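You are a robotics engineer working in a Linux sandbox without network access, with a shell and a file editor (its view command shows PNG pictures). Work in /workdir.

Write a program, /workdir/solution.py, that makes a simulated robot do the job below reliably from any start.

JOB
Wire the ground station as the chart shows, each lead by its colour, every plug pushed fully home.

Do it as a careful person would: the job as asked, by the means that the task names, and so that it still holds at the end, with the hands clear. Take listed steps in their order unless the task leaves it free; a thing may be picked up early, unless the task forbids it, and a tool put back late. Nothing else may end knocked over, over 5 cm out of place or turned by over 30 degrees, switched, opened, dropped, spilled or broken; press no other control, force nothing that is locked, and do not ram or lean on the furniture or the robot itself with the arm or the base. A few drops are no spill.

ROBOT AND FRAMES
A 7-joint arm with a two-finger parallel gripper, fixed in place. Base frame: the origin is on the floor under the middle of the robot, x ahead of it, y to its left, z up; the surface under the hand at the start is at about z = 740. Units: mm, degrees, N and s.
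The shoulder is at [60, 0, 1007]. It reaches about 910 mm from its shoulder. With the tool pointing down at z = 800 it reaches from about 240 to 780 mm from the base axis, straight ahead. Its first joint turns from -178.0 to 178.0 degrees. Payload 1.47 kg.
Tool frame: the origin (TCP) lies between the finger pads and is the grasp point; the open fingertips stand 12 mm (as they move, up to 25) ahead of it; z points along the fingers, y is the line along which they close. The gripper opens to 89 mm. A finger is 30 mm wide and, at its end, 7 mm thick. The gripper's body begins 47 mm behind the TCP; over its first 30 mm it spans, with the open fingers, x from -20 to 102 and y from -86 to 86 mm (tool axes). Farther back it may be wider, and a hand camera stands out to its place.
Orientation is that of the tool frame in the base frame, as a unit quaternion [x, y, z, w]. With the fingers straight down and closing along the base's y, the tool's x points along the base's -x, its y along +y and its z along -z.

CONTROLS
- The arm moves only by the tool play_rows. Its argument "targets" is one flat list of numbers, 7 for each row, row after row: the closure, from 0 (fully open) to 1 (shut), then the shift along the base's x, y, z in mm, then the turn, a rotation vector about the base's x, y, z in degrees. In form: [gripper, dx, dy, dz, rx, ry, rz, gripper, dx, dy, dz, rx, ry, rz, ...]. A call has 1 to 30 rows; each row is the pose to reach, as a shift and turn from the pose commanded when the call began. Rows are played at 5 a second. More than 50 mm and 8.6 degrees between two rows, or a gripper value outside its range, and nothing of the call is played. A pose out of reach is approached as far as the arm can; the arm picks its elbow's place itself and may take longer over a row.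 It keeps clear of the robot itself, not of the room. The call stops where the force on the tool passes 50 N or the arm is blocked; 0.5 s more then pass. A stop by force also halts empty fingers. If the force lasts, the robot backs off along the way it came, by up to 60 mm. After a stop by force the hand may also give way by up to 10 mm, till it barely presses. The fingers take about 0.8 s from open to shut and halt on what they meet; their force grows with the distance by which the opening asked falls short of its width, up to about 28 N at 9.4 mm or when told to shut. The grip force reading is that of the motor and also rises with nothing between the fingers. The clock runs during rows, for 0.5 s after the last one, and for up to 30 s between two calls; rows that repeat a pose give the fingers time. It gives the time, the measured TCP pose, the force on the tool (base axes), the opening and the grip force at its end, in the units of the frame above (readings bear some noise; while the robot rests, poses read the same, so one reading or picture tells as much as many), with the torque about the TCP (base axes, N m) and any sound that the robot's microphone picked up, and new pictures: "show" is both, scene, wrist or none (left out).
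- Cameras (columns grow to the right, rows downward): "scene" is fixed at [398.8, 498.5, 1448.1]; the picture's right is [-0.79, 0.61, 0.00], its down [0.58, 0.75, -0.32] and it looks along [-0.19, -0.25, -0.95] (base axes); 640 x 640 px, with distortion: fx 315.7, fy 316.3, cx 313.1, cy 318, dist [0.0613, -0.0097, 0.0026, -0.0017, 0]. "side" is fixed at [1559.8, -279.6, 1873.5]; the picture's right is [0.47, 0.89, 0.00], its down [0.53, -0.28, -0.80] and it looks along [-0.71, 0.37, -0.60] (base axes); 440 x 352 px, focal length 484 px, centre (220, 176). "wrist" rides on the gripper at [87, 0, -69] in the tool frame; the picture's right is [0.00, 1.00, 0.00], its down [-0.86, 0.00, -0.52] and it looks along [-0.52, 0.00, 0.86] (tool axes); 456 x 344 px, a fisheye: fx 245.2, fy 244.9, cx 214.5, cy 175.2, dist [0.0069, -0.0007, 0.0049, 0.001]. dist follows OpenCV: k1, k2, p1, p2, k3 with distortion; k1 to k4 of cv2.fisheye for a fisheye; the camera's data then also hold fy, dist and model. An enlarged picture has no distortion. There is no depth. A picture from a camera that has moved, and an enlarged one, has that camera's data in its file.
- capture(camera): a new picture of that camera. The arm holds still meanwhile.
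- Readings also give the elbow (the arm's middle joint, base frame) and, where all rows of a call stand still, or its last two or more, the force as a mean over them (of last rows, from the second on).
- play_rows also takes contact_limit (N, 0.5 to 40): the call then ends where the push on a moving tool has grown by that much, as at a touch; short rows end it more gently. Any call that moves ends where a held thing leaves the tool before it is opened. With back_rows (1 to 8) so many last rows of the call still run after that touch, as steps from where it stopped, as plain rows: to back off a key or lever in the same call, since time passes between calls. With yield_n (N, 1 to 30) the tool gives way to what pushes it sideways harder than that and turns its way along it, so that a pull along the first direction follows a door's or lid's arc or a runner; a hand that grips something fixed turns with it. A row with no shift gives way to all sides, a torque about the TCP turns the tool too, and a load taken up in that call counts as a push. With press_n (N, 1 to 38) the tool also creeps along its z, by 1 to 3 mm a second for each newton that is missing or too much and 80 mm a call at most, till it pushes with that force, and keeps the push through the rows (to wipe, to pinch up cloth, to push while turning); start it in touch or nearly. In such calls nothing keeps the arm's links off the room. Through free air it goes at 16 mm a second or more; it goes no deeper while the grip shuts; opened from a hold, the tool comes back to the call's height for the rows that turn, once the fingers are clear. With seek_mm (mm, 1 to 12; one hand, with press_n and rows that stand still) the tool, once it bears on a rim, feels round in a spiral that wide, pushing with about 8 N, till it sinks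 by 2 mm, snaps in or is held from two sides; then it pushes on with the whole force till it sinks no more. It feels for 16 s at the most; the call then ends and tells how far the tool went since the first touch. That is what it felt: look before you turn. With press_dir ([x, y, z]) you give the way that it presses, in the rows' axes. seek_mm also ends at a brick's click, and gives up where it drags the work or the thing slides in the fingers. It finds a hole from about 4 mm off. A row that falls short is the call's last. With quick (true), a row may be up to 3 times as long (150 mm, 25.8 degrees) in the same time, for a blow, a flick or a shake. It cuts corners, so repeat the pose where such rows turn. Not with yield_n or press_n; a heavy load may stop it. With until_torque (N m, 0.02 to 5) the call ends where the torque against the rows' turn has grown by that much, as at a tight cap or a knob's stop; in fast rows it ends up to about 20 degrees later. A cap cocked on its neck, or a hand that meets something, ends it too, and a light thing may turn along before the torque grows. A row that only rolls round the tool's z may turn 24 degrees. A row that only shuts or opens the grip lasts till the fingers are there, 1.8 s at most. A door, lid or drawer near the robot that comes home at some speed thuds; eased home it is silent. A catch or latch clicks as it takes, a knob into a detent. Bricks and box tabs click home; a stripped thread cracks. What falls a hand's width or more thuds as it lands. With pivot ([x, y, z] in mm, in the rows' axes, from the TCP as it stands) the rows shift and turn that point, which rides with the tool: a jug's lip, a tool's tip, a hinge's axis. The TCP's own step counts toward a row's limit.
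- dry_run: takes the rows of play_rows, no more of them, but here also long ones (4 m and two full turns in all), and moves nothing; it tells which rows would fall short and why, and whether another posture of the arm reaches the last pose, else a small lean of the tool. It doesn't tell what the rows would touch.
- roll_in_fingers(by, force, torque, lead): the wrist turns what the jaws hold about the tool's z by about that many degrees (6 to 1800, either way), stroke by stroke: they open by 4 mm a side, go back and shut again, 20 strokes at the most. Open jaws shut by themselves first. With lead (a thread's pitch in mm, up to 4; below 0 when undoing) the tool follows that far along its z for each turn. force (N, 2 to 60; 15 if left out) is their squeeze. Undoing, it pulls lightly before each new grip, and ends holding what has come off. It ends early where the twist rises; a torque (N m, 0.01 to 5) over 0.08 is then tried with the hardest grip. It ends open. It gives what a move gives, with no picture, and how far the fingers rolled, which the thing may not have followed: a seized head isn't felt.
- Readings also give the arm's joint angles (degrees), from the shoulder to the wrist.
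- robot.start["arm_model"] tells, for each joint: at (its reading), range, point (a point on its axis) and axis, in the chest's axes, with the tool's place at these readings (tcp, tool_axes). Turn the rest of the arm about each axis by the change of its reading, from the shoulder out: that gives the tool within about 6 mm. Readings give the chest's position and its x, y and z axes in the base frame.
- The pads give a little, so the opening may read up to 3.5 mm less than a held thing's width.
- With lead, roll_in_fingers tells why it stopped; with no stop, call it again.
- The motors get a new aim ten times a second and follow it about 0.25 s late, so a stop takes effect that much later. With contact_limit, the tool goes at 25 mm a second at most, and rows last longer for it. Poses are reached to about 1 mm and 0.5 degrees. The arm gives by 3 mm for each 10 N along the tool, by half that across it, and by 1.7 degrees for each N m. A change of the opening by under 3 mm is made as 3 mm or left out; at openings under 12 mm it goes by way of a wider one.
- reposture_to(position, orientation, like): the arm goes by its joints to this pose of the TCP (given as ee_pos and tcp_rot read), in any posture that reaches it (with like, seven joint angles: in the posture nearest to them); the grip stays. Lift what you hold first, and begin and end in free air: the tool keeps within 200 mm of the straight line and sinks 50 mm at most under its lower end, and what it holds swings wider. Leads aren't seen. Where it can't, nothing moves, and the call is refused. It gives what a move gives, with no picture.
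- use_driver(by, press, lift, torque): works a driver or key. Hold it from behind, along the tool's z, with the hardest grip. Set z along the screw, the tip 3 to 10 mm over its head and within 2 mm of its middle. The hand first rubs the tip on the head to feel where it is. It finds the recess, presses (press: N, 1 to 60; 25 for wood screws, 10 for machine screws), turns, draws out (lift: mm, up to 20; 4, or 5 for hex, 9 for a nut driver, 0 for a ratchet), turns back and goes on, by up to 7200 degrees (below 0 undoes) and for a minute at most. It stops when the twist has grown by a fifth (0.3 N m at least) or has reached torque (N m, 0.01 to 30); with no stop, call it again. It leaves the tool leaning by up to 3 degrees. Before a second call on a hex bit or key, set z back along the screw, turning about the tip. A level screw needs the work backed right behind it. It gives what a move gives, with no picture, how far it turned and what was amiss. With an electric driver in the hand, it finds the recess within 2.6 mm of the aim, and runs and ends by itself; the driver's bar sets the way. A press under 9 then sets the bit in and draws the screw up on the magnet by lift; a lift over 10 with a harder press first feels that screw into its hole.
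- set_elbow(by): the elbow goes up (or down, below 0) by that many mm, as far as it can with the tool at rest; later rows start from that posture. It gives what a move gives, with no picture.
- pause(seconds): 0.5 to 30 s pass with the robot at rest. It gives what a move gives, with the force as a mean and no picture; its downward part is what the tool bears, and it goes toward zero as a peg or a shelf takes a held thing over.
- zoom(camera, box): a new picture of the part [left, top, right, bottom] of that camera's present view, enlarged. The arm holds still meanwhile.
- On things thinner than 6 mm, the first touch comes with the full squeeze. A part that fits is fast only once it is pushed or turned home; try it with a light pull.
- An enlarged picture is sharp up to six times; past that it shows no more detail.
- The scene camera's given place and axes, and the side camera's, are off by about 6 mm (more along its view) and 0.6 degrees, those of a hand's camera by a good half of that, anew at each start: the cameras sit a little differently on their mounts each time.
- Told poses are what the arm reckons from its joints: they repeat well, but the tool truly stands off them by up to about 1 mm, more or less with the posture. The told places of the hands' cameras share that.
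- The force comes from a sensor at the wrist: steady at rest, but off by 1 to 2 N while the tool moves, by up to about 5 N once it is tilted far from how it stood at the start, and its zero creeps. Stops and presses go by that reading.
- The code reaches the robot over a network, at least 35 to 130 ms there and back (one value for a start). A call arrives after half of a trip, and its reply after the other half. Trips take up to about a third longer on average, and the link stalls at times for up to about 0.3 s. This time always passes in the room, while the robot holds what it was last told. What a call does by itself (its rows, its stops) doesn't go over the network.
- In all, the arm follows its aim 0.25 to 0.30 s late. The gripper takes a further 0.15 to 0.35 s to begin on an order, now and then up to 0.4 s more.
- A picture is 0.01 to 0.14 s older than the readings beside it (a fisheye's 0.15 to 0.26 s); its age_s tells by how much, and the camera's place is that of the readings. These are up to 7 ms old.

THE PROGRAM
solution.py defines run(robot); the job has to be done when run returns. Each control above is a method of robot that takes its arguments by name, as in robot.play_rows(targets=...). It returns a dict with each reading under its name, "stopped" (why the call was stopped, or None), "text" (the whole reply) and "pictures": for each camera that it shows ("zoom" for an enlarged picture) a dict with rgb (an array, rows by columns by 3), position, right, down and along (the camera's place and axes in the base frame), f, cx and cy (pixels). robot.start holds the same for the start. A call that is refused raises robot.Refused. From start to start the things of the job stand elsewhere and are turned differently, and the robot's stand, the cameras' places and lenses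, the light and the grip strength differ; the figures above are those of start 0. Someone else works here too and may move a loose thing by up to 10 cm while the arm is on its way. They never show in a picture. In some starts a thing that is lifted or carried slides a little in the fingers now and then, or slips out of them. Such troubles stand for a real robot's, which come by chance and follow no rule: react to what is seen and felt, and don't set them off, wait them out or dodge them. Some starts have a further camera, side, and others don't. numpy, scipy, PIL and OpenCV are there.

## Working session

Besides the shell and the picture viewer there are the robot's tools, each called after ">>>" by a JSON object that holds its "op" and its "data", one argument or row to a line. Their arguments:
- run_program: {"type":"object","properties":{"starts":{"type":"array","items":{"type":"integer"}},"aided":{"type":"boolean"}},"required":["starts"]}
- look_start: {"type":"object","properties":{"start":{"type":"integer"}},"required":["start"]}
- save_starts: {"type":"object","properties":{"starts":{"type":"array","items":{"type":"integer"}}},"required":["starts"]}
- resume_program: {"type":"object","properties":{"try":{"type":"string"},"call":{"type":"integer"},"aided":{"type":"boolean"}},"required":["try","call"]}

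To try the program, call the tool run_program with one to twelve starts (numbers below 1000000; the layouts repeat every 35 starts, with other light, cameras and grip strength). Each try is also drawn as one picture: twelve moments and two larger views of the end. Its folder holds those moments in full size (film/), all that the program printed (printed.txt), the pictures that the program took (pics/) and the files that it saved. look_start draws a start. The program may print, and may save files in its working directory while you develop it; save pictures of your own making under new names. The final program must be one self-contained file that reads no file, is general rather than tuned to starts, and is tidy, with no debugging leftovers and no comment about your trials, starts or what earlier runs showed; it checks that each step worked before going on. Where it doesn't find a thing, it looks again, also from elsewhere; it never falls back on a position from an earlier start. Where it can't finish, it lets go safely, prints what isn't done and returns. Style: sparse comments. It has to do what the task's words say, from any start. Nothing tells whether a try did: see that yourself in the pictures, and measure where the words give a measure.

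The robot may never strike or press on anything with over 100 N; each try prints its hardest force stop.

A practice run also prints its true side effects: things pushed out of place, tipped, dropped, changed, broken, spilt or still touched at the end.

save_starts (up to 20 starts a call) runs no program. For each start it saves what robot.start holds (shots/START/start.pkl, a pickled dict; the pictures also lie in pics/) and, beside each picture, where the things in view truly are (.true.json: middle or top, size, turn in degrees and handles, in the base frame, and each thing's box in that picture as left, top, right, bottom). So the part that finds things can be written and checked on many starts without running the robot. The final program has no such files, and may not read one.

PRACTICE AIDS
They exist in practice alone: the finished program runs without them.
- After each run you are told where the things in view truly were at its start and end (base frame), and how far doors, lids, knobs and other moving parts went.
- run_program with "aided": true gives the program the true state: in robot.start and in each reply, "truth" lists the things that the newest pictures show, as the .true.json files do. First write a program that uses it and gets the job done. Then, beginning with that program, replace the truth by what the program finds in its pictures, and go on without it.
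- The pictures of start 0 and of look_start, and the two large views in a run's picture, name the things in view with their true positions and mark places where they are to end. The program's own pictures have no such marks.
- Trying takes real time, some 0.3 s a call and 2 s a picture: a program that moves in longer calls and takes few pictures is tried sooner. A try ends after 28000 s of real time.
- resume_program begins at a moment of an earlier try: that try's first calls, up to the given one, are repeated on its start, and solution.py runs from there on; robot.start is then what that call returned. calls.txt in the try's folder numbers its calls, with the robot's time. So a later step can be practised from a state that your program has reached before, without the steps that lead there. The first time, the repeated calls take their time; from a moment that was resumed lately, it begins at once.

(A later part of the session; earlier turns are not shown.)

```bash
cd /workdir && cat src/50_plugs.py src/60_grasp.py src/62_tug.py src/65_order.py
```

```text
def body_points():
    """Points on the rounded body of a plug, in its own axes."""
    octant = np.array([unit(d) for d in itertools.product(range(5), repeat=3) if sum(d) == 4])
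    return np.vstack([(PLUG_HALF - PLUG_ROUNDING * (1 - octant)) * sign for sign in corners((-1,) * 3, (1,) * 3)])


BODY = body_points()


@dataclass
class Plug:
    """The middle of a plug's body and its axes, x toward the pin, with the view that showed it."""
    colour: str
    centre: np.ndarray
    axes: np.ndarray
    view: View = None

    @property
    def heading(self):
        return heading_of(self.axes[:, 0])

    def patch(self, along, across, height=0.0):
        return sheet(self.centre + height * self.axes[:, 2], self.axes[:, 0], self.axes[:, 1], along, across)

    def outside(self, view, pixels):
        """How far pixels lie outside the body's outline, in mm."""
        sides = ConvexHull(view.project(self.centre + BODY @ self.axes.T)).equations
        return (pixels @ sides[:, :2].T + sides[:, 2]).max(1) * view.scale(self.centre)


def lying(colour, x, y, heading, view=None):
    return Plug(colour, np.array([x, y, TABLE + PLUG_HALF[2]]), turn(UP, heading), view)


def edge_pixels(image):
    """Where an image passes one half, to a fraction of a pixel."""
    found = []
    for step in np.eye(2, dtype=int):
        a, b = image[:image.shape[0] - step[1], :image.shape[1] - step[0]], image[step[1]:, step[0]:]
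        rows, columns = np.nonzero((a > 0.5) != (b > 0.5))
        a, b = a[rows, columns], b[rows, columns]
        found.append(np.column_stack([columns, rows]) + np.outer((0.5 - a) / (b - a), step))
    return np.vstack(found)


def fit_outline(view, edge, pose, guess, doubt, bands):
    """The parameters of pose(...) that lay a plug's outline on the edge pixels, and the misses in mm."""
    x = guess = np.array(guess, float)
    for band in bands:
        near = edge[np.abs(pose(*x).outside(view, edge)) < band]
        near = near[::len(near) // 400 + 1]
        if len(near) < 12:
            return x, np.array([band])
        x = least_squares(lambda x: np.r_[pose(*x).outside(view, near) / (band / 4), (x - guess) / doubt], x,
                          bounds=(guess - 4 * np.array(doubt), guess + 4 * np.array(doubt)), loss="soft_l1", max_nfev=12).x
    return x, pose(*x).outside(view, near)


def plug_at(view, colour, spot):
    """The plug of this colour that lies at a spot, or None."""
    own = view.colours[colour]
    covered = own + 0.5 * view.others(colour)

    def likeness(plug):
        return (view.sample(covered, plug.patch(np.arange(-13, 14, 2), (-4, -2, 0, 2, 4))).mean()
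                - 0.5 * view.sample(own, plug.patch(np.arange(-13, 14, 2), (-11, -9, 9, 11))).mean()
                - 0.3 * view.sample(own, plug.patch((-19, 19), (-5, -4, 4, 5))).mean())

    rough = max((lying(colour, *(spot + shift * level(heading))[:2], heading)
                 for heading in range(0, 180, 12) for shift in range(-12, 13, 4)), key=likeness)
    x, _ = fit_outline(view, edge_pixels(own), lambda *x: lying(colour, *x), [*rough.centre[:2], rough.heading],
                       [5, 5, 12], (5, 2.5))
    ends = [lying(colour, x[0], x[1], x[2] + flip, view) for flip in (0, 180)]
    if likeness(ends[0]) < 0.66:
        return None
    grey = view.rgb.astype(np.float32).mean(2)

    def trailing(plug):
        sleeve = view.sample(grey, plug.patch(np.arange(-23, -17), (-2, 0, 2))).mean()
        table = np.median(view.sample(grey, plug.patch(np.arange(-30, 30, 3), (-22, -16, 16, 22))))
        return view.sample(own, plug.patch(np.arange(-42, -27), np.arange(-6, 7))).max(0).mean() - 1.5 * sleeve / (table + 1)

    return max(ends, key=trailing)


def find_plugs(view, station, low=FIELD[0], high=FIELD[1]):
    """The loose plugs that a view shows within a rectangle of the station's frame."""
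    grid = station.base(sheet([0, 0, PLUG_HALF[2]], [1, 0, 0], [0, 1, 0], *map(np.arange, low, high)))
    plugs = []
    for colour, image in view.colours.items():
        fill = cv2.GaussianBlur(view.sample(image, grid), (0, 0), 4)
        peaks = np.argwhere((fill == ndimage.maximum_filter(fill, 25)) & (fill > 0.58))
        spots = grid[tuple(peaks.T)][np.argsort(-fill[tuple(peaks.T)])]
        for spot in spots[~station.hides(view.place, spots)][:8]:
            if all(p.colour != colour or np.linalg.norm(p.centre - spot) > 16 for p in plugs):
                plug = plug_at(view, colour, spot)
                plugs += [plug] if plug else []
    return plugs


def standing_out(view, station, socket, colour):
    """How far the plug in a socket stands out from home, in mm; None if no plug of this colour is in it."""
    def pose(out, right=0.0, up=0.0):
        return Plug(colour, station.socket(socket) + station.axes @ [right, -PLUG_HALF[0] - out, up], turn(UP, station.facing))

    own, outs = view.colours[colour], np.arange(0, 13, 2)
    covered = own + 0.5 * view.others(colour)
    fills = [view.sample(covered, pose(out).patch(np.arange(-13, 14, 2), (-3, 0, 3))).mean() for out in outs]
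    if max(fills) < 0.66:
        return None
    return fit_outline(view, edge_pixels(own), pose, [outs[np.argmax(fills)], 0, 0], [4, 2, 1], (4, 2))[0][0]
TILTS = (10, 19, 28, 37, 47)
TIP, FINGER_HALF, TABLE_GAP = finger_tip(13.0), 15.0, 1.0
HOVER = 65.0


def in_hand(colour, x, z, tilt, y=0.0):
    """A held plug in the tool frame: it is level when the hand leans back by tilt."""
    return Plug(colour, np.array([x, y, z]), tool_axes(0, tilt).T)


def nominal_hold(colour, tilt):
    """The hold that leaves the front of the body free of the fingers."""
    held = in_hand(colour, -FINGER_HALF, TIP, tilt)
    ahead = 2 * FINGER_HALF * held.axes[0, 0] - PLUG_HALF[0] + 4.5
    return replace(held, centre=held.centre + held.axes @ [ahead, 0, PLUG_HALF[2] - TABLE_GAP])


def seat_pose(station, socket, held):
    """The tool's pose at which the held plug is home."""
    R = turn(UP, station.facing) @ held.axes.T
    return station.socket(socket) - PLUG_HALF[0] * station.inward - R @ held.centre, R


def fits(station, socket, held, margin):
    """Whether the hand stays off the devices while it pushes this plug home."""
    p, R = seat_pose(station, socket, held)
    hand = hand_points(READY_OPENING)
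    room = station.distance(p + hand @ R.T)
    return room.min() > min(margin, 2.5) and room[hand[:, 2] < -20].min() > margin


class Style(NamedTuple):
    """How the fingers take a plug: leaning back, leaning sideways, askew, shifted along it, and above cables on the table."""
    tilt: float
    roll: float
    skew: float
    shift: float
    rise: float

    @property
    def askew(self):
        return min(abs(self.skew), 180 - abs(self.skew))

    @property
    def rough(self):
        """Whether it only serves to move the plug to a better place."""
        return abs(self.roll) > 8 or abs(self.skew) > 24 or self.shift != 0 or self.rise > 0 and self.tilt > 28

    @property
    def cost(self):
        return self.tilt / 30 + (self.roll / 9) ** 2 / 2 + (self.askew / 14) ** 2 / 2 + abs(self.shift) / 20 + self.rise / 3


STYLES = [style for style in itertools.starmap(Style, itertools.product(
    (0, *TILTS), (0, 8, -8, 14, -14, 20, -20, 26, -26), (0, 12, -12, 24, -24, 36, -36, 180), (0, 12, 22, -8, -17), (0, 4)))
    if not (style.rise and style.roll)]


class Grasp:
    """A way to take a lying plug. Its turn against the fingers, if any, goes as they shut."""

    def __init__(self, plug, style):
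        self.plug, self.style, self.cost = plug, style, np.inf
        held = nominal_hold(plug.colour, style.tilt)
        self.R = tool_axes(plug.heading + style.skew, style.tilt, style.roll)
        slope, askew = np.tan(np.radians(style.tilt)), np.radians(style.askew)
        front = 2 * FINGER_HALF * held.axes[0, 0]
        self.span = PLUG_HALF[0] - 4.5 - front + np.array([-12 * slope, min(12 / (slope + 0.01), front)])
        self.opening = 13 / np.cos(askew) + np.ptp(self.span) * np.tan(askew) + 6.5 + abs(style.roll) / 12
        self.middle = plug.centre + (self.span.mean() + style.shift) * plug.axes[:, 0]
        self.up = self.R @ held.axes[:, 2]
        p = self.middle - self.R @ (held.centre + self.span.mean() * held.axes[:, 0])
        hand = hand_points(self.opening) @ self.R.T
        lift = (TABLE + TABLE_GAP + style.rise - p[2] - hand[:, 2].min()) / self.up[2]
        self.p = p + lift * self.up
        self.hand, self.hover = self.p + hand, self.p + HOVER * self.up
        self.sink = (self.opening / 2 - PLUG_HALF[1]) * np.tan(np.radians(abs(style.roll))) + TABLE_GAP * bool(style.roll)
        backward = np.diag([-1, -1, 1]) if style.skew == 180 else np.eye(3)
        middle = held.centre + held.axes @ [self.span.mean(), 0, self.sink - lift]
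        self.held = Plug(plug.colour, middle - (self.span.mean() + style.shift) * held.axes @ backward[0], held.axes @ backward)

    def bite(self):
        """The area of the plug's side that a finger covers, in square millimetres."""
        side = sheet(self.held.centre, *self.held.axes.T[::2], np.arange(-12.5, 13), np.arange(-5, 5.5))
        return ((np.abs(side[..., 0]) < FINGER_HALF) & (side[..., 2] < TIP)).sum()

    def clutter(self):
        """The area of other leads that would get under the fingers or between them, in square centimetres."""
        plug, half = self.plug, np.ptp(self.span) / 2 + 1
        others = plug.view.others(plug.colour)
        ground = lying(plug.colour, *self.middle[:2], plug.heading + self.style.skew)
        across = np.arange(-self.opening / 2 - 7, self.opening / 2 + 7.5)
        seen = [plug.view.sample(others, ground.patch(np.arange(-half, half), across, height)) for height in (-4, 4)]
        area = (np.mean(seen, 0) * (1 + ramp(np.abs(across), 12, 8))[:, None]).sum() / 100
        on_top = plug.view.sample(others, plug.patch(np.arange(-28, 20), (-1, 0, 1), 5)).mean(0).sum()
        return area * (ramp(on_top, 0, 2.5).clip(0.2) if self.style.rise else 1)

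    def room(self, station):
        return station.distance(self.hand + np.multiply.outer([0, 20, 45], self.up)[:, None]).min()


def suited_tilts(station, socket):
    return [tilt for tilt in TILTS if fits(station, socket, nominal_hold("", tilt), 6)] or TILTS[-1:]


def plan_grasp(arm, plug, socket, failed=()):
    """The best way to take a plug, or None. Its cost is what it takes over and above the plainest way."""
    station, best = arm.planner.station, None
    suited = suited_tilts(station, socket)
    costs = [style.cost - suited[0] / 30 + 4 * (style.rough or style.tilt not in suited)
             + 3 * sum(np.abs(np.subtract(style, other)) @ [1, 1, 1, 1, 4] < 15 for other in failed) for style in STYLES]
    for cost, style in sorted(zip(costs, STYLES)):
        if best and cost >= best.cost:
            break
        grasp = Grasp(plug, style)
        bite = grasp.bite()
        room = grasp.room(station) if bite > 15 else 0
        if room < 3:
            continue
        cost += ramp(room, 8, 3) + 3 * ramp(bite, 50, 15) + 4 * min(grasp.clutter(), 2.5)
        if best and cost >= best.cost:
            continue
        strains = [arm.planner.postures(p, grasp.R, 4)[1] for p in (grasp.p, grasp.hover)]
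        if all(map(len, strains)):
            grasp.cost = cost + max(s[0] for s in strains) / 3
            best = min(best or grasp, grasp, key=lambda g: g.cost)
    return best


def hold_marks(view, held, pin_radius):
    """Picture rows of a held plug's front, the foot of its pin, its back and the end of its sleeve."""
    body = view.project(held.centre + BODY @ held.axes.T)[:, 1]
    half = PLUG_HALF[0]
    points = np.array([[half, 0, pin_radius], [-half, 0, 4.2], [-half - SLEEVE, 0, 2.5]])
    pin, collar, tail = view.project(held.centre + points @ held.axes.T)[:, 1]
    return np.array([body.min(), max(pin, body.min()), min(collar, body.max()), tail])


def seen_marks(view, expected):
    """The same rows as the picture shows them, NaN where it doesn't."""
    along, across = np.arange(45, -50, -0.05), np.arange(-9, 9.1, 0.25)
    grid = expected.patch(along, across)
    image, rows = view.sample(view.colours[expected.colour], grid), view.project(grid[len(across) // 2])[:, 1]
    middle = np.average(across, weights=image[:, np.abs(along) < 14].sum(1) + 1e-6)
    profiles = ndimage.median_filter([image.sum(0) / 16, image[np.abs(across - middle) < 1.1].mean(0)], (1, 9)) > 0.5
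    runs = [[s[0] for s in ndimage.find_objects(ndimage.label(profile)[0])] for profile in profiles]
    body = max(runs[1], key=lambda run: run.stop - run.start, default=None)
    if body is None or body.stop - body.start < 300 or body.stop == len(along):
        return np.full(4, np.nan)
    front = [rows[run.start] for run in runs[0] if body.start - 300 < run.start <= body.start + 20 < run.stop]
    tail = [rows[run.start] for run in runs[1] if 60 < run.start - body.stop < 320 and run.stop - run.start > 40]
    return np.array([(front + [np.nan])[0], rows[body.start], rows[body.stop], (tail + [np.nan])[0]])


def measure_hold(arm, expected, socket):
    """The held plug in the tool frame, as the hand's camera shows it; None if the fingers don't hold it well."""
    if abs(arm.opening - 2 * PLUG_HALF[1]) > 0.7:
        return None
    frame = expected.centre + corners((-34, -14, -8), (28, 14, 8)) @ expected.axes.T
    view = arm.in_tool_frame(arm.look(arm.p + frame @ arm.R.T))
    seen, radius = seen_marks(view, expected), 1.4 if is_av(socket) else 2.35
    valid, scale = np.isfinite(seen), view.scale(expected.centre)
    if valid.sum() < 2:
        return None

    def pose(x):
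        return Plug(expected.colour, expected.centre + expected.axes @ [x[0], 0, x[1]], expected.axes @ turn([0, -1, 0], x[2]))

    def misses(x):
        return (hold_marks(view, pose(x), radius) - seen)[valid] * scale

    x = least_squares(lambda x: np.r_[misses(x) / 0.22, x / [3, 1, 3]], np.zeros(3), loss="soft_l1",
                      bounds=([-25, -12, -40], [25, 12, 40])).x
    trace("hold", x, misses(x), "raw", misses(np.zeros(3)))
    keep("hold", expected=expected, x=x, socket=socket)
    return pose(x) if np.abs(misses(x)).max() < 1.5 else None
def awkwardness(station, view, others, plug):
    """How hard it would be to take a plug that lay so."""
    x, y, _ = station.local(plug.centre)
    crowd = view.sample(others, plug.patch(np.arange(-36, 32, 2), np.arange(-26, 27, 2), -4)).sum() / 25
    far = max(np.linalg.norm(plug.centre[:2]) - 690, 330 - np.linalg.norm(plug.centre[:2]), 0)
    return 1.5 * crowd + 9 * ramp(y, -90, -35) + 9 * ramp(y, -195, -230) + 9 * ramp(abs(x - 70), 380, 440) + far / 30


def cable_of(plug):
    """Points along a plug's cable, 5 mm apart, as far as it shows."""
    view, bends = plug.view, np.arange(-14, 15, 2)
    own, others = view.colours[plug.colour], view.others(plug.colour)
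    points, heading = [plug.centre - k * plug.axes[:, 0] - 4 * UP for k in range(0, 26, 5)], plug.heading + 180
    while len(points) < 75:
        rays = points[-1] + np.multiply.outer(np.arange(3, 30, 3), [level(heading + bend) for bend in bends])
        seen, covered = (view.sample(image, rays).mean(0) for image in (own, others))
        best = np.argmax(seen + 0.3 * covered - (bends / 60) ** 2)
        if seen[best] < 0.08:
            break
        heading += bends[best]
        points.append(points[-1] + 5 * level(heading))
    return np.array(points)


def dragged(chain, shift):
    """Where the joints of a chain end up when its first one is moved."""
    chain, links = chain.copy(), np.linalg.norm(np.diff(chain, axis=0), axis=1)
    for _ in range(8):
        chain[0] += shift / 8
        for k, link in enumerate(links):
            chain[k + 1] = chain[k] + link * unit(chain[k + 1] - chain[k])
    return chain


def cable_grasp(arm, spot, shift):
    """Upright fingers round a cable, if they have room there and where the shift takes them; else None."""
    options = []
    for skew in (0, 180):
        grasp = Grasp(spot, Style(0, 0, skew, 4.5, 0))
        room = arm.planner.station.distance(grasp.hand + np.multiply.outer([0, 0.5, 1], shift)[:, None]).min()
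        strains = [arm.planner.postures(p, grasp.R, 4)[1] for p in (grasp.hover, grasp.p + shift)] if room > 4 else [[]]
        if all(map(len, strains)):
            grasp.cost = max(s[0] for s in strains) / 3
            options.append(grasp)
    return min(options, key=lambda grasp: grasp.cost, default=None)


def plan_tug(arm, plug, anchor, failed=()):
    """A grasp on a plug's cable and the shift that draws the plug to a better place, or None."""
    station, view, cable = arm.planner.station, plug.view, cable_of(plug)
    others, options = view.others(plug.colour), []
    for k in range(9, len(cable) - 4, 2):
        back = heading_of(cable[k + 3] - cable[k - 3])
        spot = lying(plug.colour, *cable[k][:2], back + 180, view)
        crowd = view.sample(others, spot.patch(np.arange(-18, 19), np.arange(-18, 19), -4)).sum() / 100
        cost = 5 * crowd + k / 25 + 4 * sum(np.linalg.norm(spot.centre - place) < 25 for place in failed)
        chain = cable[np.linspace(k, 0, k // 11 + 2).round().astype(int)]
        for angle, length in itertools.product((0, 25, -25, 50, -50, 75, -75), range(40, 221, 20)):
            shift = length * level(back + angle)
            end = cable[k] + shift
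            if not -225 < station.local(end)[1] < -65 or crowd > 0.8:
                continue
            if anchor is not None and np.linalg.norm(end - anchor) > max(LEAD_LENGTH - 20 - 5 * k, np.linalg.norm(cable[k] - anchor)):
                continue
            *_, before, last = dragged(chain, shift)
            swept = view.sample(others, sheet(cable[k], level(back + angle), UP, np.arange(length + 15), [0])).sum()
            after = lying(plug.colour, *last[:2], heading_of(last - before))
            options.append((cost + awkwardness(station, view, others, after) + swept / 10 + length / 120 + (angle / 70) ** 2,
                            spot, shift, after))
    for cost, spot, shift, after in sorted(options, key=lambda o: o[0])[:300]:
        grasp = cable_grasp(arm, spot, shift)
        if grasp:
            grasp.cost += cost
            grasp.after = after
            return grasp, shift


def centred(spot, view):
    """A spot on a cable, set right by a closer view; None if the cable isn't there."""
    options = [lying(spot.colour, *(spot.centre + side * spot.axes[:, 1])[:2], spot.heading + swing, view)
               for side in np.arange(-12, 12.5) for swing in range(-24, 25, 4)]
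    fills = [view.sample(view.colours[spot.colour], o.patch(np.arange(-18, 19, 3), (-2, -1, 0, 1, 2), -4)).mean() for o in options]
    return options[np.argmax(fills)] if max(fills) > 0.4 else None
@dataclass
class End:
    """One end of a lead, seen from above in the station's frame: its socket, its middle, and where its pin points."""
    socket: int
    place: np.ndarray = None
    way: np.ndarray = None

    @property
    def loose(self):
        return self.place is not None

    @property
    def tail(self):
        """Where the cable leaves the plug, and in which direction."""
        place, way = (self.place, self.way) if self.loose else ([SOCKETS[self.socket][2], -PLUG_HALF[0]], [0, 1])
        return place - np.multiply(way, PLUG_HALF[0] + SLEEVE), np.negative(way)


class Lay:
    """How a lead lies, or is expected to lie."""

    def __init__(self, *ends):
        self.ends = ends
        self.plugged = [end.socket for end in ends if not end.loose]
        self.middle = np.mean([SOCKETS[end.socket][2] for end in ends])
        (a, out), (b, back) = (end.tail for end in ends)
        t = np.linspace(0, 1, 45)[:, None]
        curves = [(1 - t) ** 3 * a + 3 * t * (1 - t) * ((1 - t) * (a + bow * out) + t * (b + bow * back)) + t ** 3 * b
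                  for bow in range(40, 300, 15)]
        self.curve = min(curves, key=lambda c: abs(np.linalg.norm(np.diff(c, axis=0), axis=1).sum() - LEAD_LENGTH))

    @cached_property
    def sequels(self):
        """For each loose end, how the lead will lie once that end is plugged in and has dragged the other along."""
        lays = {}
        for end, other in (self.ends, self.ends[::-1]):
            if end.loose:
                seated = End(end.socket)
                if other.loose:
                    pull = max(np.linalg.norm(seated.tail[0] - other.place) - LEAD_LENGTH + 23, 0)
                    toward = unit((end.place + seated.tail[0] - [0, 80]) / 2 - other.place)
                    other = replace(other, place=other.place + pull * toward)
                lays[end.socket] = end, Lay(seated, other)
        return lays

    def own_trouble(self, socket):
        """Trouble in store when one end is plugged in: it lies close to a device, or the lead is left slack."""
        end, after = self.sequels[socket]
        x, y = end.place
        slack = sum(max(LEAD_LENGTH - 40 - np.linalg.norm(e.place - after.ends[0].tail[0]), 0) for e in after.ends if e.loose)
        return (-240 < x < 460) * (4 * ramp(y, -55, -30) + 5 * ramp(y, -30, -15)) + (slack / 70) ** 2

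    @cache
    def trouble_from(self, other, socket):
        """Trouble that another lead makes: its plugs stand over this end, or its cable lies on it or may be caught."""
        end, _ = self.sequels[socket]
        gap = np.linalg.norm(other.curve - end.place + 3 * end.way, axis=1).min()
        if not other.plugged:
            return 2 * ramp(gap, 22, 10) * bool(self.plugged)
        over = max(ramp(abs(end.place[0] - SOCKETS[s][2]), 65, 35) for s in other.plugged) * ramp(end.place[1], -90, -60)
        moving = self.curve[np.linalg.norm(self.curve - end.place, axis=1) < (330 if self.plugged else 220)]
        caught = distance.cdist(moving, other.curve).min() < 9
        hooked = 0.4 + 4 * bool(self.plugged) * ramp(abs(self.middle - other.middle), 130, 400)
        half_done = len(other.plugged) == 1
        return 9 * over + 4 * ramp(gap, 45, 12) + caught * (hooked + 2 * half_done) + 0.5 * half_done


def advance(lays, lay, socket):
    return tuple(lay.sequels[socket][1] if other is lay else other for other in lays)


def step_trouble(lays, lay, socket):
    return lay.own_trouble(socket) + sum(lay.trouble_from(other, socket) for other in lays if other is not lay)


def trouble_ahead(lays, known):
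    """The least trouble with which all leads can be plugged in from here on."""
    key = tuple(tuple(lay.plugged) for lay in lays)
    if key not in known:
        known[key] = min((step_trouble(lays, lay, socket) + trouble_ahead(advance(lays, lay, socket), known)
                          for lay in lays for socket in lay.sequels), default=0)
    return known[key]
```

```bash
cd /workdir && cat lib.py sl.sh ed.py; ls runs | tail -30; ls runs/013_start30; nproc; free -g
```

```text
import glob,pickle,numpy as np,cv2
def load():
    g={}
    exec(''.join(open(f).read()+'\n\n' for f in sorted(glob.glob('/workdir/src/*.py'))),g)
    return g
#!/bin/bash
# compact log
grep -v " rows \| option \| rp \| push \| pic$\| hold \| refine \| touch \| opening " $1/trace.txt | cut -c1-${2:-130} | uniq -c | sed 's/^ *1  *//' 
def sub(path, old, new):
    s=open(path).read(); assert s.count(old)==1,(path,old,s.count(old)); open(path,'w').write(s.replace(old,new))
def between(path, a, b, new):
    s=open(path).read(); assert s.count(a)==1,(path,a,s.count(a)); i=s.index(a); j=s.index(b,i+1) if b else len(s); open(path,'w').write(s[:i]+new+s[j:])
003_start4
004_start4
005_start4
006_start31
007_start4
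008_start4
009_start0
009_start18
009_start4
010_start0
010_start18
010_start4
011_start0
011_start18
011_start4
012_start0
012_start18
012_start4
013_start15
013_start22
013_start25
013_start27
013_start3
013_start30
013_start31
013_start34
013_start4
013_start5
013_start7
013_start8
calls.txt
film
film.png
log.pkl
pics
printed.txt
solution.py
trace.txt
2
               total        used        free      shared  buff/cache   available
Mem:               3           0           3           0           0           3
Swap:              0           0           0
```

```bash
cd /workdir && for s in 30 15 22 27 31; do echo == $s; cat runs/013_start$s/printed.txt | tail -5; grep -n "stopped\|force" runs/013_start$s/trace.txt | grep -v "touch\|tried" | grep -v "a touch" | cut -c1-220 | head -20; done; head -30 runs/013_start30/calls.txt | cut -c1-200
```

```text
== 30
All leads are plugged in as the chart shows.
43:   #37 58s rows [-192.4 -185.1   29.4] [-0.1, -0.7, 0.3] 19.5 [  80    7    6  148   49   37 -136] stopped in row 12: the force on the tool changed by as much as was ask 
58:   #49 80s rows [-180.1  -36.1   64.2] [-0.6, 1.2, -0.8] 13.2 [ 86  16   0 139 -52  -3  48] stopped in row 6: the force on the tool changed by as much as was aske 
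94:   #74 115s rows [ 206.9 -192.1   27.3] [0.3, 0.3, 0.8] 18.8 [ 48  22  -2 128 -15  24  60] stopped in row 12: the force on the tool changed by as much as was ask 
109:   #86 141s rows [ -0.3 -31.8  63. ] [-0.2, 0.6, 0.0] 13.2 [ 54  22  19 120 -10  33 -10] stopped in row 4: the force on the tool changed by as much as was aske 
151:   #114 184s rows [265.6 -64.7  30. ] [0.5, 1.1, 1.5] 26.0 [ 60  50   8 101  78 -39 -33] stopped in row 12: the force on the tool changed by as much as was ask 
165:   #125 203s rows [352.6 -45.   63.9] [-2.8, 0.6, 1.2] 13.2 [ -2  61  51  94  -8  17 -62] stopped in row 5: the force on the tool changed by as much as was aske 
208:   #154 242s rows [-41.3 -60.3  29. ] [-0.4, -0.2, 0.4] 19.2 [  68   20    8  131   19   22 -107] stopped in row 12: the force on the tool changed by as much as was ask 
222:   #165 269s rows [220.6 -34.7  63.4] [-0.4, -0.4, -0.2] 13.2 [ 61  37 -10  95  18  42 -50] stopped in row 6: the force on the tool changed by as much as was aske 
259:   #191 304s rows [ 270.7 -140.4   27.2] [0.3, -0.4, 0.7] 19.2 [ 59  34 -15 110   1  30  44] stopped in row 11: the force on the tool changed by as much as was ask 
274:   #203 325s rows [171.9 -31.9  61.9] [-0.3, -0.3, -0.1] 13.2 [ 49  32   8 104   2  36 -36] stopped in row 6: the force on the tool changed by as much as was aske 
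315:   #231 363s rows [-194.2 -152.4   27.5] [-0.1, -0.4, 0.6] 19.2 [  83    9   11  146   19   26 -104] stopped in row 12: the force on the tool changed by as much as was ask 
330:   #243 387s rows [-48.1 -31.7  62. ] [-0.3, -0.5, -0.5] 13.2 [ 76  18   2 126   3  26 -14] stopped in row 6: the force on the tool changed by as much as was aske 
365:   #268 422s rows [ 371.1 -208.9   27.3] [0.1, -0.2, 1.1] 19.2 [ 46  39 -14 100   6  33  28] stopped in row 12: the force on the tool changed by as much as was ask 
415:   #305 486s rows [-146.3 -219.9   27.5] [-0.1, -0.3, 0.7] 18.8 [109  -3 -20 162  27  18 -87] stopped in row 11: the force on the tool changed by as much as was ask 
430:   #317 509s rows [-130.3  -34.3   62.1] [0.1, -0.6, 0.3] 13.2 [ 94  17  -7 129   5  25  -6] stopped in row 6: the force on the tool changed by as much as was aske 
470:   #344 552s rows [ 130.2 -115.7   25.1] [0.2, -0.5, 1.4] 18.8 [  54   26    2  120   -2   35 -114] stopped in row 13: the force on the tool changed by as much as was ask 
476:   #348 561s rows [ 193.6 -150.2   39.6] [-1.2, 2.1, 1.1] 3.2 [  47   25    2  117   -1   37 -122] stopped in row 5: the force on the tool changed by as much as was aske 
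477:. tug ended stopped in row 5: the force on the tool changed by as much as was asked; the commanded pose now lies on the row's line, as far along as the tool got 3.2
478:   #349 563s rows [ 192.1 -148.5   28.6] [-1.0, 2.1, 1.3] 3.2 [  47   26    2  117   -1   36 -122] stopped in row 4: the force on the tool changed by as much as was aske 
501:   #368 600s rows [  73.7 -123.    25.2] [0.1, -0.3, 1.3] 19.2 [ 52  21  10 128  -7  32 -96] stopped in row 12: the force on the tool changed by as much as was ask 
== 15
All leads are plugged in as the chart shows.
43:   #36 60s rows [ 373.4 -140.7   27.9] [0.3, -0.9, 0.4] 20.1 [ 56  34 -12 114 -83  32 132] stopped in row 12: the force on the tool changed by as much as was ask 
58:   #48 80s rows [301.9 -38.8  64. ] [0.7, 0.6, 0.1] 13.3 [   6   54   36   86 -154  -27   92] stopped in row 6: the force on the tool changed by as much as was aske 
96:   #75 120s rows [-54.9 -57.5  30.1] [0.0, 0.2, 0.4] 18.7 [  82   13   -2  140   48   26 -132] stopped in row 13: the force on the tool changed by as much as was ask 
110:   #86 139s rows [ 48.8 -36.4  65.1] [0.1, 0.7, 0.1] 13.3 [ 72  11   1 141  23  13 -39] stopped in row 4: the force on the tool changed by as much as was aske 
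149:   #113 177s rows [154.9 -61.   28. ] [0.5, -0.9, 0.4] 18.7 [  50   21   14  136 -124   33  148] stopped in row 13: the force on the tool changed by as much as was ask 
202:   #152 238s rows [ -51.  -120.9   27.3] [-0.2, -0.4, 0.4] 18.7 [  78    7    1  147   21   29 -114] stopped in row 12: the force on the tool changed by as much as was ask 
252:   #189 299s rows [  13.5 -166.5   27.2] [-0.3, -0.2, -0.1] 18.7 [  81    6  -12  147   10   36 -160] stopped in row 11: the force on the tool changed by as much as was ask 
267:   #201 322s rows [-130.   -35.1   61.8] [0.2, -0.3, -0.6] 13.3 [ 81   9  12 140  -8  21  10] stopped in row 6: the force on the tool changed by as much as was aske 
307:   #229 360s rows [268.3 -83.4  27.2] [0.2, -0.7, 0.2] 19.0 [ 62  29 -13 118   0  26  40] stopped in row 11: the force on the tool changed by as much as was ask 
322:   #241 382s rows [124.  -35.5  61.7] [0.3, -0.8, -0.8] 12.9 [ 58  17   5 128   7  26 -33] stopped in row 6: the force on the tool changed by as much as was aske 
362:   #268 421s rows [-171.7 -135.7   27.4] [0.0, -0.1, 0.3] 18.7 [ 128    5  -27  152   30   25 -103] stopped in row 12: the force on the tool changed by as much as was ask 
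377:   #280 443s rows [-48.1 -31.5  61.7] [0.8, -0.4, -3.1] 13.3 [108  11 -23 139  14  22 -17] stopped in row 6: the force on the tool changed by as much as was aske 
416:   #307 486s rows [ 225.5 -133.5   25.3] [-0.1, -0.5, 0.3] 19.0 [ 60  22 -12 126   9  33  44] stopped in row 12: the force on the tool changed by as much as was ask 
422:   #311 495s rows [ 158.7 -164.7   40.1] [1.4, 1.1, -0.6] 3.1 [ 65  10 -13 141   4  29  52] stopped in row 5: the force on the tool changed by as much as was aske 
423:. tug ended stopped in row 5: the force on the tool changed by as much as was asked; the commanded pose now lies on the row's line, as far along as the tool got 3.1
476:   #351 569s rows [ 231.3 -193.    93.4] [1.6, 2.5, -1.8] 13.3 [ 22   0  19 150  -6  11  10] stopped in row 2: the force on the tool changed by as much as was aske 
477:. carry stopped stopped in row 2: the force on the tool changed by as much as was asked; the commanded pose now lies on the row's line, as far along as the tool got [ 1.6  2.5 -1.8]
479:   #352 573s rows [ 230.8 -192.7   33.7] [0.3, 0.3, 0.5] 13.3 [ 33  12   4 148 -32   0  31] stopped in row 14: the force on the tool changed by as much as was ask 
484:   #357 582s rp [ 248.4 -165.2  186.8] [ 26  -3  14 131  14  42 -41] dq 23 the force on the tool passed its limit at 66 N (the readings are from after the stop); the commanded pose is now the measured one 
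485:   #358 584s rp [ 243.4 -156.6  195.1] [ 26  -3  14 130  17  44 -49] dq 18 the force on the tool passed its limit at 57 N (the readings are from after the stop); the commanded pose is now the measured one 
== 22
All leads are plugged in as the chart shows.
42:   #37 59s rows [251.1 -72.7  31. ] [0.1, 0.4, 0.1] 25.6 [ 64  38  -7 107 -79  36 139] stopped in row 12: the force on the tool changed by as much as was ask 
170:   #105 151s rows [331.9 -30.6  63.4] [-1.8, -3.5, 1.6] 12.8 [ 40  82 -40  29 -90 -64  94] stopped in row 2: the force on the tool passed its limit at 50 N (the  
187:   #117 169s rows [ 306.8 -103.2   43.6] [0.0, 0.4, 2.5] 12.8 [ 46  65 -35  76 -85 -65  60] stopped in row 6: the force on the tool changed by as much as was aske 
211:   #137 195s rows [-278.  -125.9   29.9] [0.4, 0.0, 0.1] 18.9 [  73   19   24  134   36   36 -125] stopped in row 11: the force on the tool changed by as much as was ask 
226:   #149 215s rows [-180.4  -39.    65.3] [0.0, -0.4, 0.0] 13.1 [ 82  15   2 139 -60  -3  54] stopped in row 5: the force on the tool changed by as much as was aske 
265:   #176 252s rows [164.6 -56.3  29.9] [0.1, -0.1, 0.5] 18.9 [ 59  31  -1 115  -8  23  64] stopped in row 12: the force on the tool changed by as much as was ask 
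279:   #187 273s rows [ -0.8 -33.1  64.4] [-0.2, 0.3, 0.2] 13.1 [ 53  21  20 123  -9  29 -12] stopped in row 4: the force on the tool changed by as much as was aske 
318:   #214 307s rows [ 315.3 -105.1   29.1] [0.1, -0.2, 1.1] 18.9 [  24   44   11   98   64   41 -122] stopped in row 11: the force on the tool changed by as much as was ask 
347:   #236 336s rows [ 317.7 -105.1   31.2] [0.0, 0.1, 1.2] 25.3 [  22   43   13   99   66   38 -112] stopped in row 12: the force on the tool changed by as much as was ask 
361:   #247 352s rows [351.7 -49.2  63.4] [0.4, -0.2, 0.5] 13.1 [  28   46   14   90   62   31 -106] stopped in row 5: the force on the tool changed by as much as was aske 
416:   #282 399s rows [ -56.9 -105.1   31.3] [0.0, -0.3, 1.7] 18.9 [  66   18    9  130   12   36 -122] stopped in row 10: the force on the tool changed by as much as was ask 
431:   #294 426s rows [220.3 -35.6  65.9] [0.4, -0.5, -0.5] 13.4 [ 60  36  -9  96  17  42 -49] stopped in row 6: the force on the tool changed by as much as was aske 
475:   #323 465s rows [ 310.9 -147.7   28.9] [-0.2, 0.1, 0.8] 19.2 [ 74  40 -29 111 -70  24 126] stopped in row 12: the force on the tool changed by as much as was ask 
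490:   #335 484s rows [301.4 -39.9  64.9] [0.6, 1.8, -0.3] 13.1 [  23   67   22   54 -151  -42   98] stopped in row 6: the force on the tool changed by as much as was aske 
526:   #361 519s rows [-91.5 -46.7  32.2] [0.4, -0.6, 1.0] 26.9 [  68   20   11  131   61   23 -129] stopped in row 11: the force on the tool changed by as much as was ask 
540:   #372 541s rows [ 48.  -36.9  66.4] [0.9, 1.1, 0.4] 13.4 [ 69  19   2 129  46  11 -63] stopped in row 6: the force on the tool changed by as much as was aske 
580:   #399 582s rows [ 411.5 -151.4   28.6] [0.2, -0.1, 1.0] 19.2 [36 49 -2 81 -1 40 12] stopped in row 11: the force on the tool changed by as much as was ask 
595:   #411 613s rows [123.6 -33.6  62.8] [-0.1, 2.6, -0.6] 12.8 [ 42  29  19 111  -7  33 -26] stopped in row 6: the force on the tool changed by as much as was aske 
632:   #437 652s rows [ -85.2 -175.1   27.8] [0.5, 0.0, 1.7] 18.9 [ 90   4 -11 153  28  19 -80] stopped in row 11: the force on the tool changed by as much as was ask 
698:   #486 787s rows [171.3 -33.4  65.5] [0.4, 0.1, 0.6] 13.1 [ 48  32   9 105   2  36 -37] stopped in row 5: the force on the tool changed by as much as was aske 
== 27
All leads are plugged in as the chart shows.
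44:   #38 59s rows [-212.8 -214.8   29.1] [-0.1, 0.3, -0.1] 20.5 [  55   13   42  146   42   29 -124] stopped in row 13: the force on the tool changed by as much as was ask 
59:   #50 81s rows [-179.4  -39.2   63.6] [-1.0, -1.0, 0.0] 12.9 [106  22 -10 132 -28  -1  35] stopped in row 6: the force on the tool changed by as much as was aske 
100:   #78 117s rows [ 201.5 -202.5   27.2] [-0.1, -0.4, 0.4] 18.6 [ 57  21  -3 129 -16  26  69] stopped in row 12: the force on the tool changed by as much as was ask 
115:   #90 143s rows [  0.5 -32.   61.4] [-0.1, -0.3, -2.2] 12.9 [ 61  27  19 115 -12  30  -3] stopped in row 6: the force on the tool changed by as much as was aske 
161:   #123 192s rows [304.1 -95.   33. ] [-0.2, -0.1, 0.7] 14.8 [ 64  48 -18  82  17  53  43] stopped in row 7: the force on the tool changed by as much as was aske 
185:   #142 216s rows [290.8 -97.5  28. ] [-0.2, -0.4, 0.4] 18.2 [ 78  42 -20 103 -63  33 122] stopped in row 13: the force on the tool changed by as much as was ask 
200:   #154 235s rows [302.3 -42.3  62.9] [0.0, 0.6, -0.4] 12.9 [  30   63   20   59 -150  -36  104] stopped in row 5: the force on the tool changed by as much as was aske 
240:   #182 279s rows [169.6 -95.3  24.7] [-0.5, 0.0, 0.5] 18.6 [  58   34    4  106   -4   40 -107] stopped in row 12: the force on the tool changed by as much as was ask 
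248:   #187 295s rows [ 386.9 -129.9   37.3] [-0.7, 0.3, 0.7] 3.0 [  42   52    3   70   -2   57 -127] stopped in row 3: the force on the tool changed by as much as was aske 
285:   #217 338s rows [ 48.4 -35.3  62.8] [0.1, 0.7, -0.6] 13.3 [ 87  25 -12 119  26  21 -36] stopped in row 6: the force on the tool changed by as much as was aske 
326:   #245 376s rows [209.  -78.6  27.8] [0.0, -0.2, 0.3] 19.4 [ 78  40  -8 103 -63  48 128] stopped in row 12: the force on the tool changed by as much as was ask 
341:   #257 398s rows [350.4 -46.8  61.8] [1.0, -1.0, 0.3] 12.9 [  34   79   15   27 -151  -51  109] stopped in row 6: the force on the tool changed by as much as was aske 
395:   #285 432s rows [352.8 -47.9  67.5] [-0.4, -19.0, 8.9] 0.0 [ 36  92 -46   0 -93 -61 114] stopped in row 2: the force on the tool passed its limit at 52 N (the  
432:   #311 469s rows [352.8 -29.1  61.6] [-8.57, -25.82, 5.09] 13.3 [  40   47    8   88   67   27 -102] stopped in row 3: the force on the tool passed its limit at 50 N (the  
448:   #319 480s rows [352.8 -29.   61.8] [-17.15, -45.78, 10.58] 13.3 [  40   47    8   87   66   28 -101] stopped in row 3: the force on the tool passed its limit at 51 N (the  
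464:   #327 491s rows [352.8 -28.8  62.1] [-16.92, -47.39, 10.43] 13.3 [ 41  47   8  87  64  28 -99] stopped in row 3: the force on the tool passed its limit at 53 N (the  
481:   #339 510s rows [-43.2 -65.3  35.3] [-0.6, 0.0, 0.7] 18.6 [ 52  31  30 116  -8  36 -80] stopped in row 10: the force on the tool changed by as much as was ask 
507:   #358 535s rows [374.8 -55.1  34.3] [-0.3, -0.1, -0.3] 18.6 [ 33  51  18 103   2 -18 -20] stopped in row 10: the force on the tool changed by as much as was ask 
522:   #370 552s rows [352.6 -47.1  68.1] [-0.6, -0.5, -0.4] 12.9 [  1  64  54  97 -19  11 -50] stopped in row 6: the force on the tool changed by as much as was aske 
532:   #375 560s rows [351.6 -44.1  71.3] [0.5, -0.4, -0.3] 12.9 [  1  64  54  97 -19  10 -50] stopped in row 3: the force on the tool changed by as much as was aske 
== 31
All leads are plugged in as the chart shows.
105:   #81 160s rows [ 257.3 -187.4   26.9] [0.1, 0.6, 0.3] 19.2 [-56  36 -15 106  11  30  13] stopped in row 12: the force on the tool changed by as much as was ask 
120:   #93 182s rows [123.4 -35.9  61. ] [0.3, 0.9, 0.6] 13.3 [-58  25   4 115  11  35 -63] stopped in row 5: the force on the tool changed by as much as was aske 
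160:   #120 217s rows [-272.6 -170.5   29.1] [0.0, 0.0, 1.3] 18.9 [ -56  -11   29  166   40   48 -158] stopped in row 12: the force on the tool changed by as much as was ask 
175:   #132 238s rows [-180.   -37.7   65. ] [-0.4, 0.7, -1.0] 13.3 [ -65   -8   52  159   91   12 -100] stopped in row 4: the force on the tool changed by as much as was aske 
214:   #160 280s rows [248.1 -51.4  27.4] [-0.7, 0.0, -0.1] 18.9 [-78  48  21  86 -11  44  35] stopped in row 12: the force on the tool changed by as much as was ask 
246:   #186 318s rows [235.3 -96.   27.4] [0.9, 0.5, -0.8] 19.2 [ -79   37   22  113 -113   34  129] stopped in row 13: the force on the tool changed by as much as was ask 
261:   #198 340s rows [351.7 -44.5  62.9] [-1.5, 0.6, -1.1] 13.3 [-108   91   81   61  -46   54  -63] stopped in row 6: the force on the tool changed by as much as was aske 
271:   #203 347s rows [350.9 -41.4  63.3] [-1.1, 1.1, -5.1] 12.7 [-108   90   81   62  -46   54  -63] stopped in row 2: the force on the tool changed by as much as was aske 
303:   #219 369s rows [351.  -27.9  65.6] [-48.43, 17.76, -0.37] 13.3 [-106   89   79   60  -44   53  -62] stopped in row 3: the force on the tool passed its limit at 53 N (the  
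325:   #231 387s rows [352.6 -36.4  75.5] [-4.0, -3.0, -0.6] 0.0 [-110   89   79   66  -46   49  -61] stopped in row 2: the force on the tool passed its limit at 53 N (the  
381:   #270 444s rows [-43.2 -65.1  27.2] [-0.2, 0.3, 0.8] 19.2 [ -50   14    6  137   13   35 -128] stopped in row 12: the force on the tool changed by as much as was ask 
436:   #309 505s rows [ 291.  -147.1   27.1] [0.1, 0.3, 0.7] 18.9 [-56  43 -14  94  12  35  10] stopped in row 12: the force on the tool changed by as much as was ask 
451:   #321 527s rows [171.3 -30.4  61.7] [0.3, 0.3, -0.8] 13.3 [-61  32   5 103   8  40 -62] stopped in row 6: the force on the tool changed by as much as was aske 
493:   #349 567s rows [-41.2 -40.4  28.9] [-0.8, 0.5, 0.5] 22.0 [  9  18 -46 142  73  25 -12] stopped in row 13: the force on the tool changed by as much as was ask 
502:   #356 579s rows [-41.2 -95.3  32.3] [0.1, -0.3, 0.2] 14.3 [  5  12 -46 145  18  28  33] stopped in row 8: the force on the tool changed by as much as was aske 
526:   #375 603s rows [-36.4 -97.9  27. ] [0.0, 0.4, 0.9] 19.2 [ -29   13  -17  138   17   38 -153] stopped in row 12: the force on the tool changed by as much as was ask 
541:   #387 625s rows [ 47.6 -31.5  61.9] [-0.7, 0.6, 0.0] 12.7 [-27  18 -20 126  23  33 -65] stopped in row 5: the force on the tool changed by as much as was aske 
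581:   #414 666s rows [-163.7 -178.5   27.2] [0.0, 0.4, 1.1] 18.9 [ -23  -11  -19  167    7   31 -143] stopped in row 12: the force on the tool changed by as much as was ask 
596:   #426 692s rows [-48.4 -31.6  61.7] [-0.5, 0.3, -0.5] 13.3 [-32   7  -6 142  17  24 -53] stopped in row 6: the force on the tool changed by as much as was aske 
652:   #465 817s rows [ -0.3 -31.5  66.4] [0.0, 1.0, 0.2] 12.7 [-42  11  -1 135  15  28 -56] stopped in row 4: the force on the tool changed by as much as was aske 
1 2.0 s play_rows
2 6.1 s reposture_to
3 6.2 s zoom
4 6.4 s zoom
5 9.3 s reposture_to
6 11.2 s reposture_to
7 11.4 s zoom
8 11.5 s zoom
9 11.7 s zoom
10 15.0 s reposture_to
11 15.2 s zoom
12 15.3 s zoom
13 17.1 s reposture_to
14 17.3 s zoom
15 17.4 s zoom
16 19.9 s reposture_to
17 20.1 s zoom
18 20.2 s zoom
19 32.8 s reposture_to
20 33.0 s zoom
21 36.1 s reposture_to
22 39.2 s reposture_to
23 39.4 s capture
24 39.5 s zoom
25 39.7 s zoom
26 43.0 s reposture_to
27 43.1 s capture
28 43.2 s zoom
29 43.4 s zoom
30 49.1 s reposture_to
```

```bash
cd /workdir && for s in 30 15; do echo == $s; grep -n "passed its limit\|blocked" runs/013_start$s/trace.txt | cut -c1-200; done; echo; sed -n 462,500p runs/013_start15/trace.txt | cut -c1-170
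```

```text
== 30
515:   #380 621s rp [ 143.9 -122.6  148.7] [ 41  12  12 117   8  50 -90] dq 29 the force on the tool passed its limit at 76 N (the readings are from after the stop); the commanded pose is now the meas
516:   #381 622s rp [ 143.9 -117.7  155.9] [ 40  11  12 117  12  50 -84] dq 24 the force on the tool passed its limit at 59 N (the readings are from after the stop); the commanded pose is now the meas
517:   #382 624s rp [ 148.3 -115.4  158.6] [ 43  10   9 119  13  46 -79] dq 33 the force on the tool passed its limit at 57 N (the readings are from after the stop); the commanded pose is now the meas
518:   #383 625s rp [ 149.6 -127.4  174.2] [ 41   7   9 120  16  48 -76] dq 14 the force on the tool passed its limit at 72 N (the readings are from after the stop); the commanded pose is now the meas
== 15
484:   #357 582s rp [ 248.4 -165.2  186.8] [ 26  -3  14 131  14  42 -41] dq 23 the force on the tool passed its limit at 66 N (the readings are from after the stop); the commanded pose is now the meas
485:   #358 584s rp [ 243.4 -156.6  195.1] [ 26  -3  14 130  17  44 -49] dq 18 the force on the tool passed its limit at 57 N (the readings are from after the stop); the commanded pose is now the meas
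522:   #387 631s rp [ 281.  -170.5  204.3] [ 42   0  -5 124  13  47 -46] dq 18 the force on the tool passed its limit at 67 N (the readings are from after the stop); the commanded pose is now the meas
523:   #388 633s rp [ 275.9 -173.2  223.4] [ 41  -3  -5 124  14  49 -53] dq 13 the force on the tool passed its limit at 60 N (the readings are from after the stop); the commanded pose is now the meas

. tug plan None
   #340 554s rp [ 220.6 -171.7   98.4] [ 29   1  16 148 -12  13  19] dq 4  
   #342 pic
. refine [-1.6  0.   0. ] 1.1
   #343 556s rows [ 218.7 -173.2   80.9] [0.4, -0.7, -0.6] 27.2 [ 28   3  15 149 -14   9  20]  
   #344 558s rows [ 218.5 -172.6   51.8] [0.5, -0.7, -0.5] 27.2 [ 33   9   9 148 -28   5  30]  
   #345 561s rows [ 219.2 -173.    33.4] [0.5, -0.7, -0.3] 27.2 [ 34  13   5 146 -38   3  39]  
. touch 0.04
   #346 563s rows [ 219.4 -173.    34. ] [1.15, -1.01, 1.39] 13.3 [ 34  13   5 146 -38   3  39]  
. opening 13.3
   #347 566s rows [ 219.5 -173.    78.1] [0.5, -0.3, -0.7] 13.3 [ 24   4  19 148 -18  10  22]  
   #348 pic
. hold [ 8.4 -2.9 40. ] [-6.1  0.1  0.9] raw [ 0.2  1.7 15.1]
   #350 567s rows [ 219.1 -172.2   93.8] [0.7, -0.1, -1.0] 13.3 [ 24   1  20 148 -12  12  18]  
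   #351 569s rows [ 231.3 -193.    93.4] [1.6, 2.5, -1.8] 13.3 [ 22   0  19 150  -6  11  10] stopped in row 2: the force on the tool changed by as much as was aske 
. carry stopped stopped in row 2: the force on the tool changed by as much as was asked; the commanded pose now lies on the row's line, as far along as the tool got [ 1.6
. TROUBLE the blue lead got caught or slipped
   #352 573s rows [ 230.8 -192.7   33.7] [0.3, 0.3, 0.5] 13.3 [ 33  12   4 148 -32   0  31] stopped in row 14: the force on the tool changed by as much as was ask 
   #353 575s rows [ 230.7 -192.6   33.8] [0.36, -0.02, 0.22] 22.1 [ 32  12   4 148 -32   1  31]  
   #354 576s rows [ 231.  -193.    55.6] [0.3, -0.5, -0.6] 22.1 [ 25   8  13 149 -23   4  23]  
   #355 578s rows [ 231.3 -199.9  130.9] [3.4, 6.4, -3.9] 22.4 [ 22  -7  20 150   4  18   1]  
   #356 580s rows [ 231.2 -200.3  130.9] [3.2, 6.08, -3.73] 20.4 [ 22  -8  20 150   4  17   1]  
   #357 582s rp [ 248.4 -165.2  186.8] [ 26  -3  14 131  14  42 -41] dq 23 the force on the tool passed its limit at 66 N (the readings are from after the stop); the comm
   #358 584s rp [ 243.4 -156.6  195.1] [ 26  -3  14 130  17  44 -49] dq 18 the force on the tool passed its limit at 57 N (the readings are from after the stop); the comm
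   #359 586s rp [ 249.7 -200.3  291.6] [ 22  -2   8 110  21  79 -64] dq 2  
   #360 pic
   #361 pic
   #362 pic
   #363 590s rp [-149.9 -186.4  270.4] [102 -47   0 152  -4  60  13] dq 1  
   #364 pic
   #365 pic
   #366 pic
. survey #366 [1, 2, 4, 5, 7, 8, 9] 3
. option blue 6 [ 240. -184.] -73 19.1 ((10, 0, 0, 0, 0), np.float64(10.0))
. === next blue 6
   #367 596s rp [ 168.7 -203.1  155.9] [ 61 -15 -12 147 -13  40  44] dq 0  
   #368 pic
. close [ 1.3 -0.6  0. ] ((10, 0, 0, 0, 0), np.float64(10.0), 'clutter', np.float64(4.53), 'bite', 181)
. tug plan None
```

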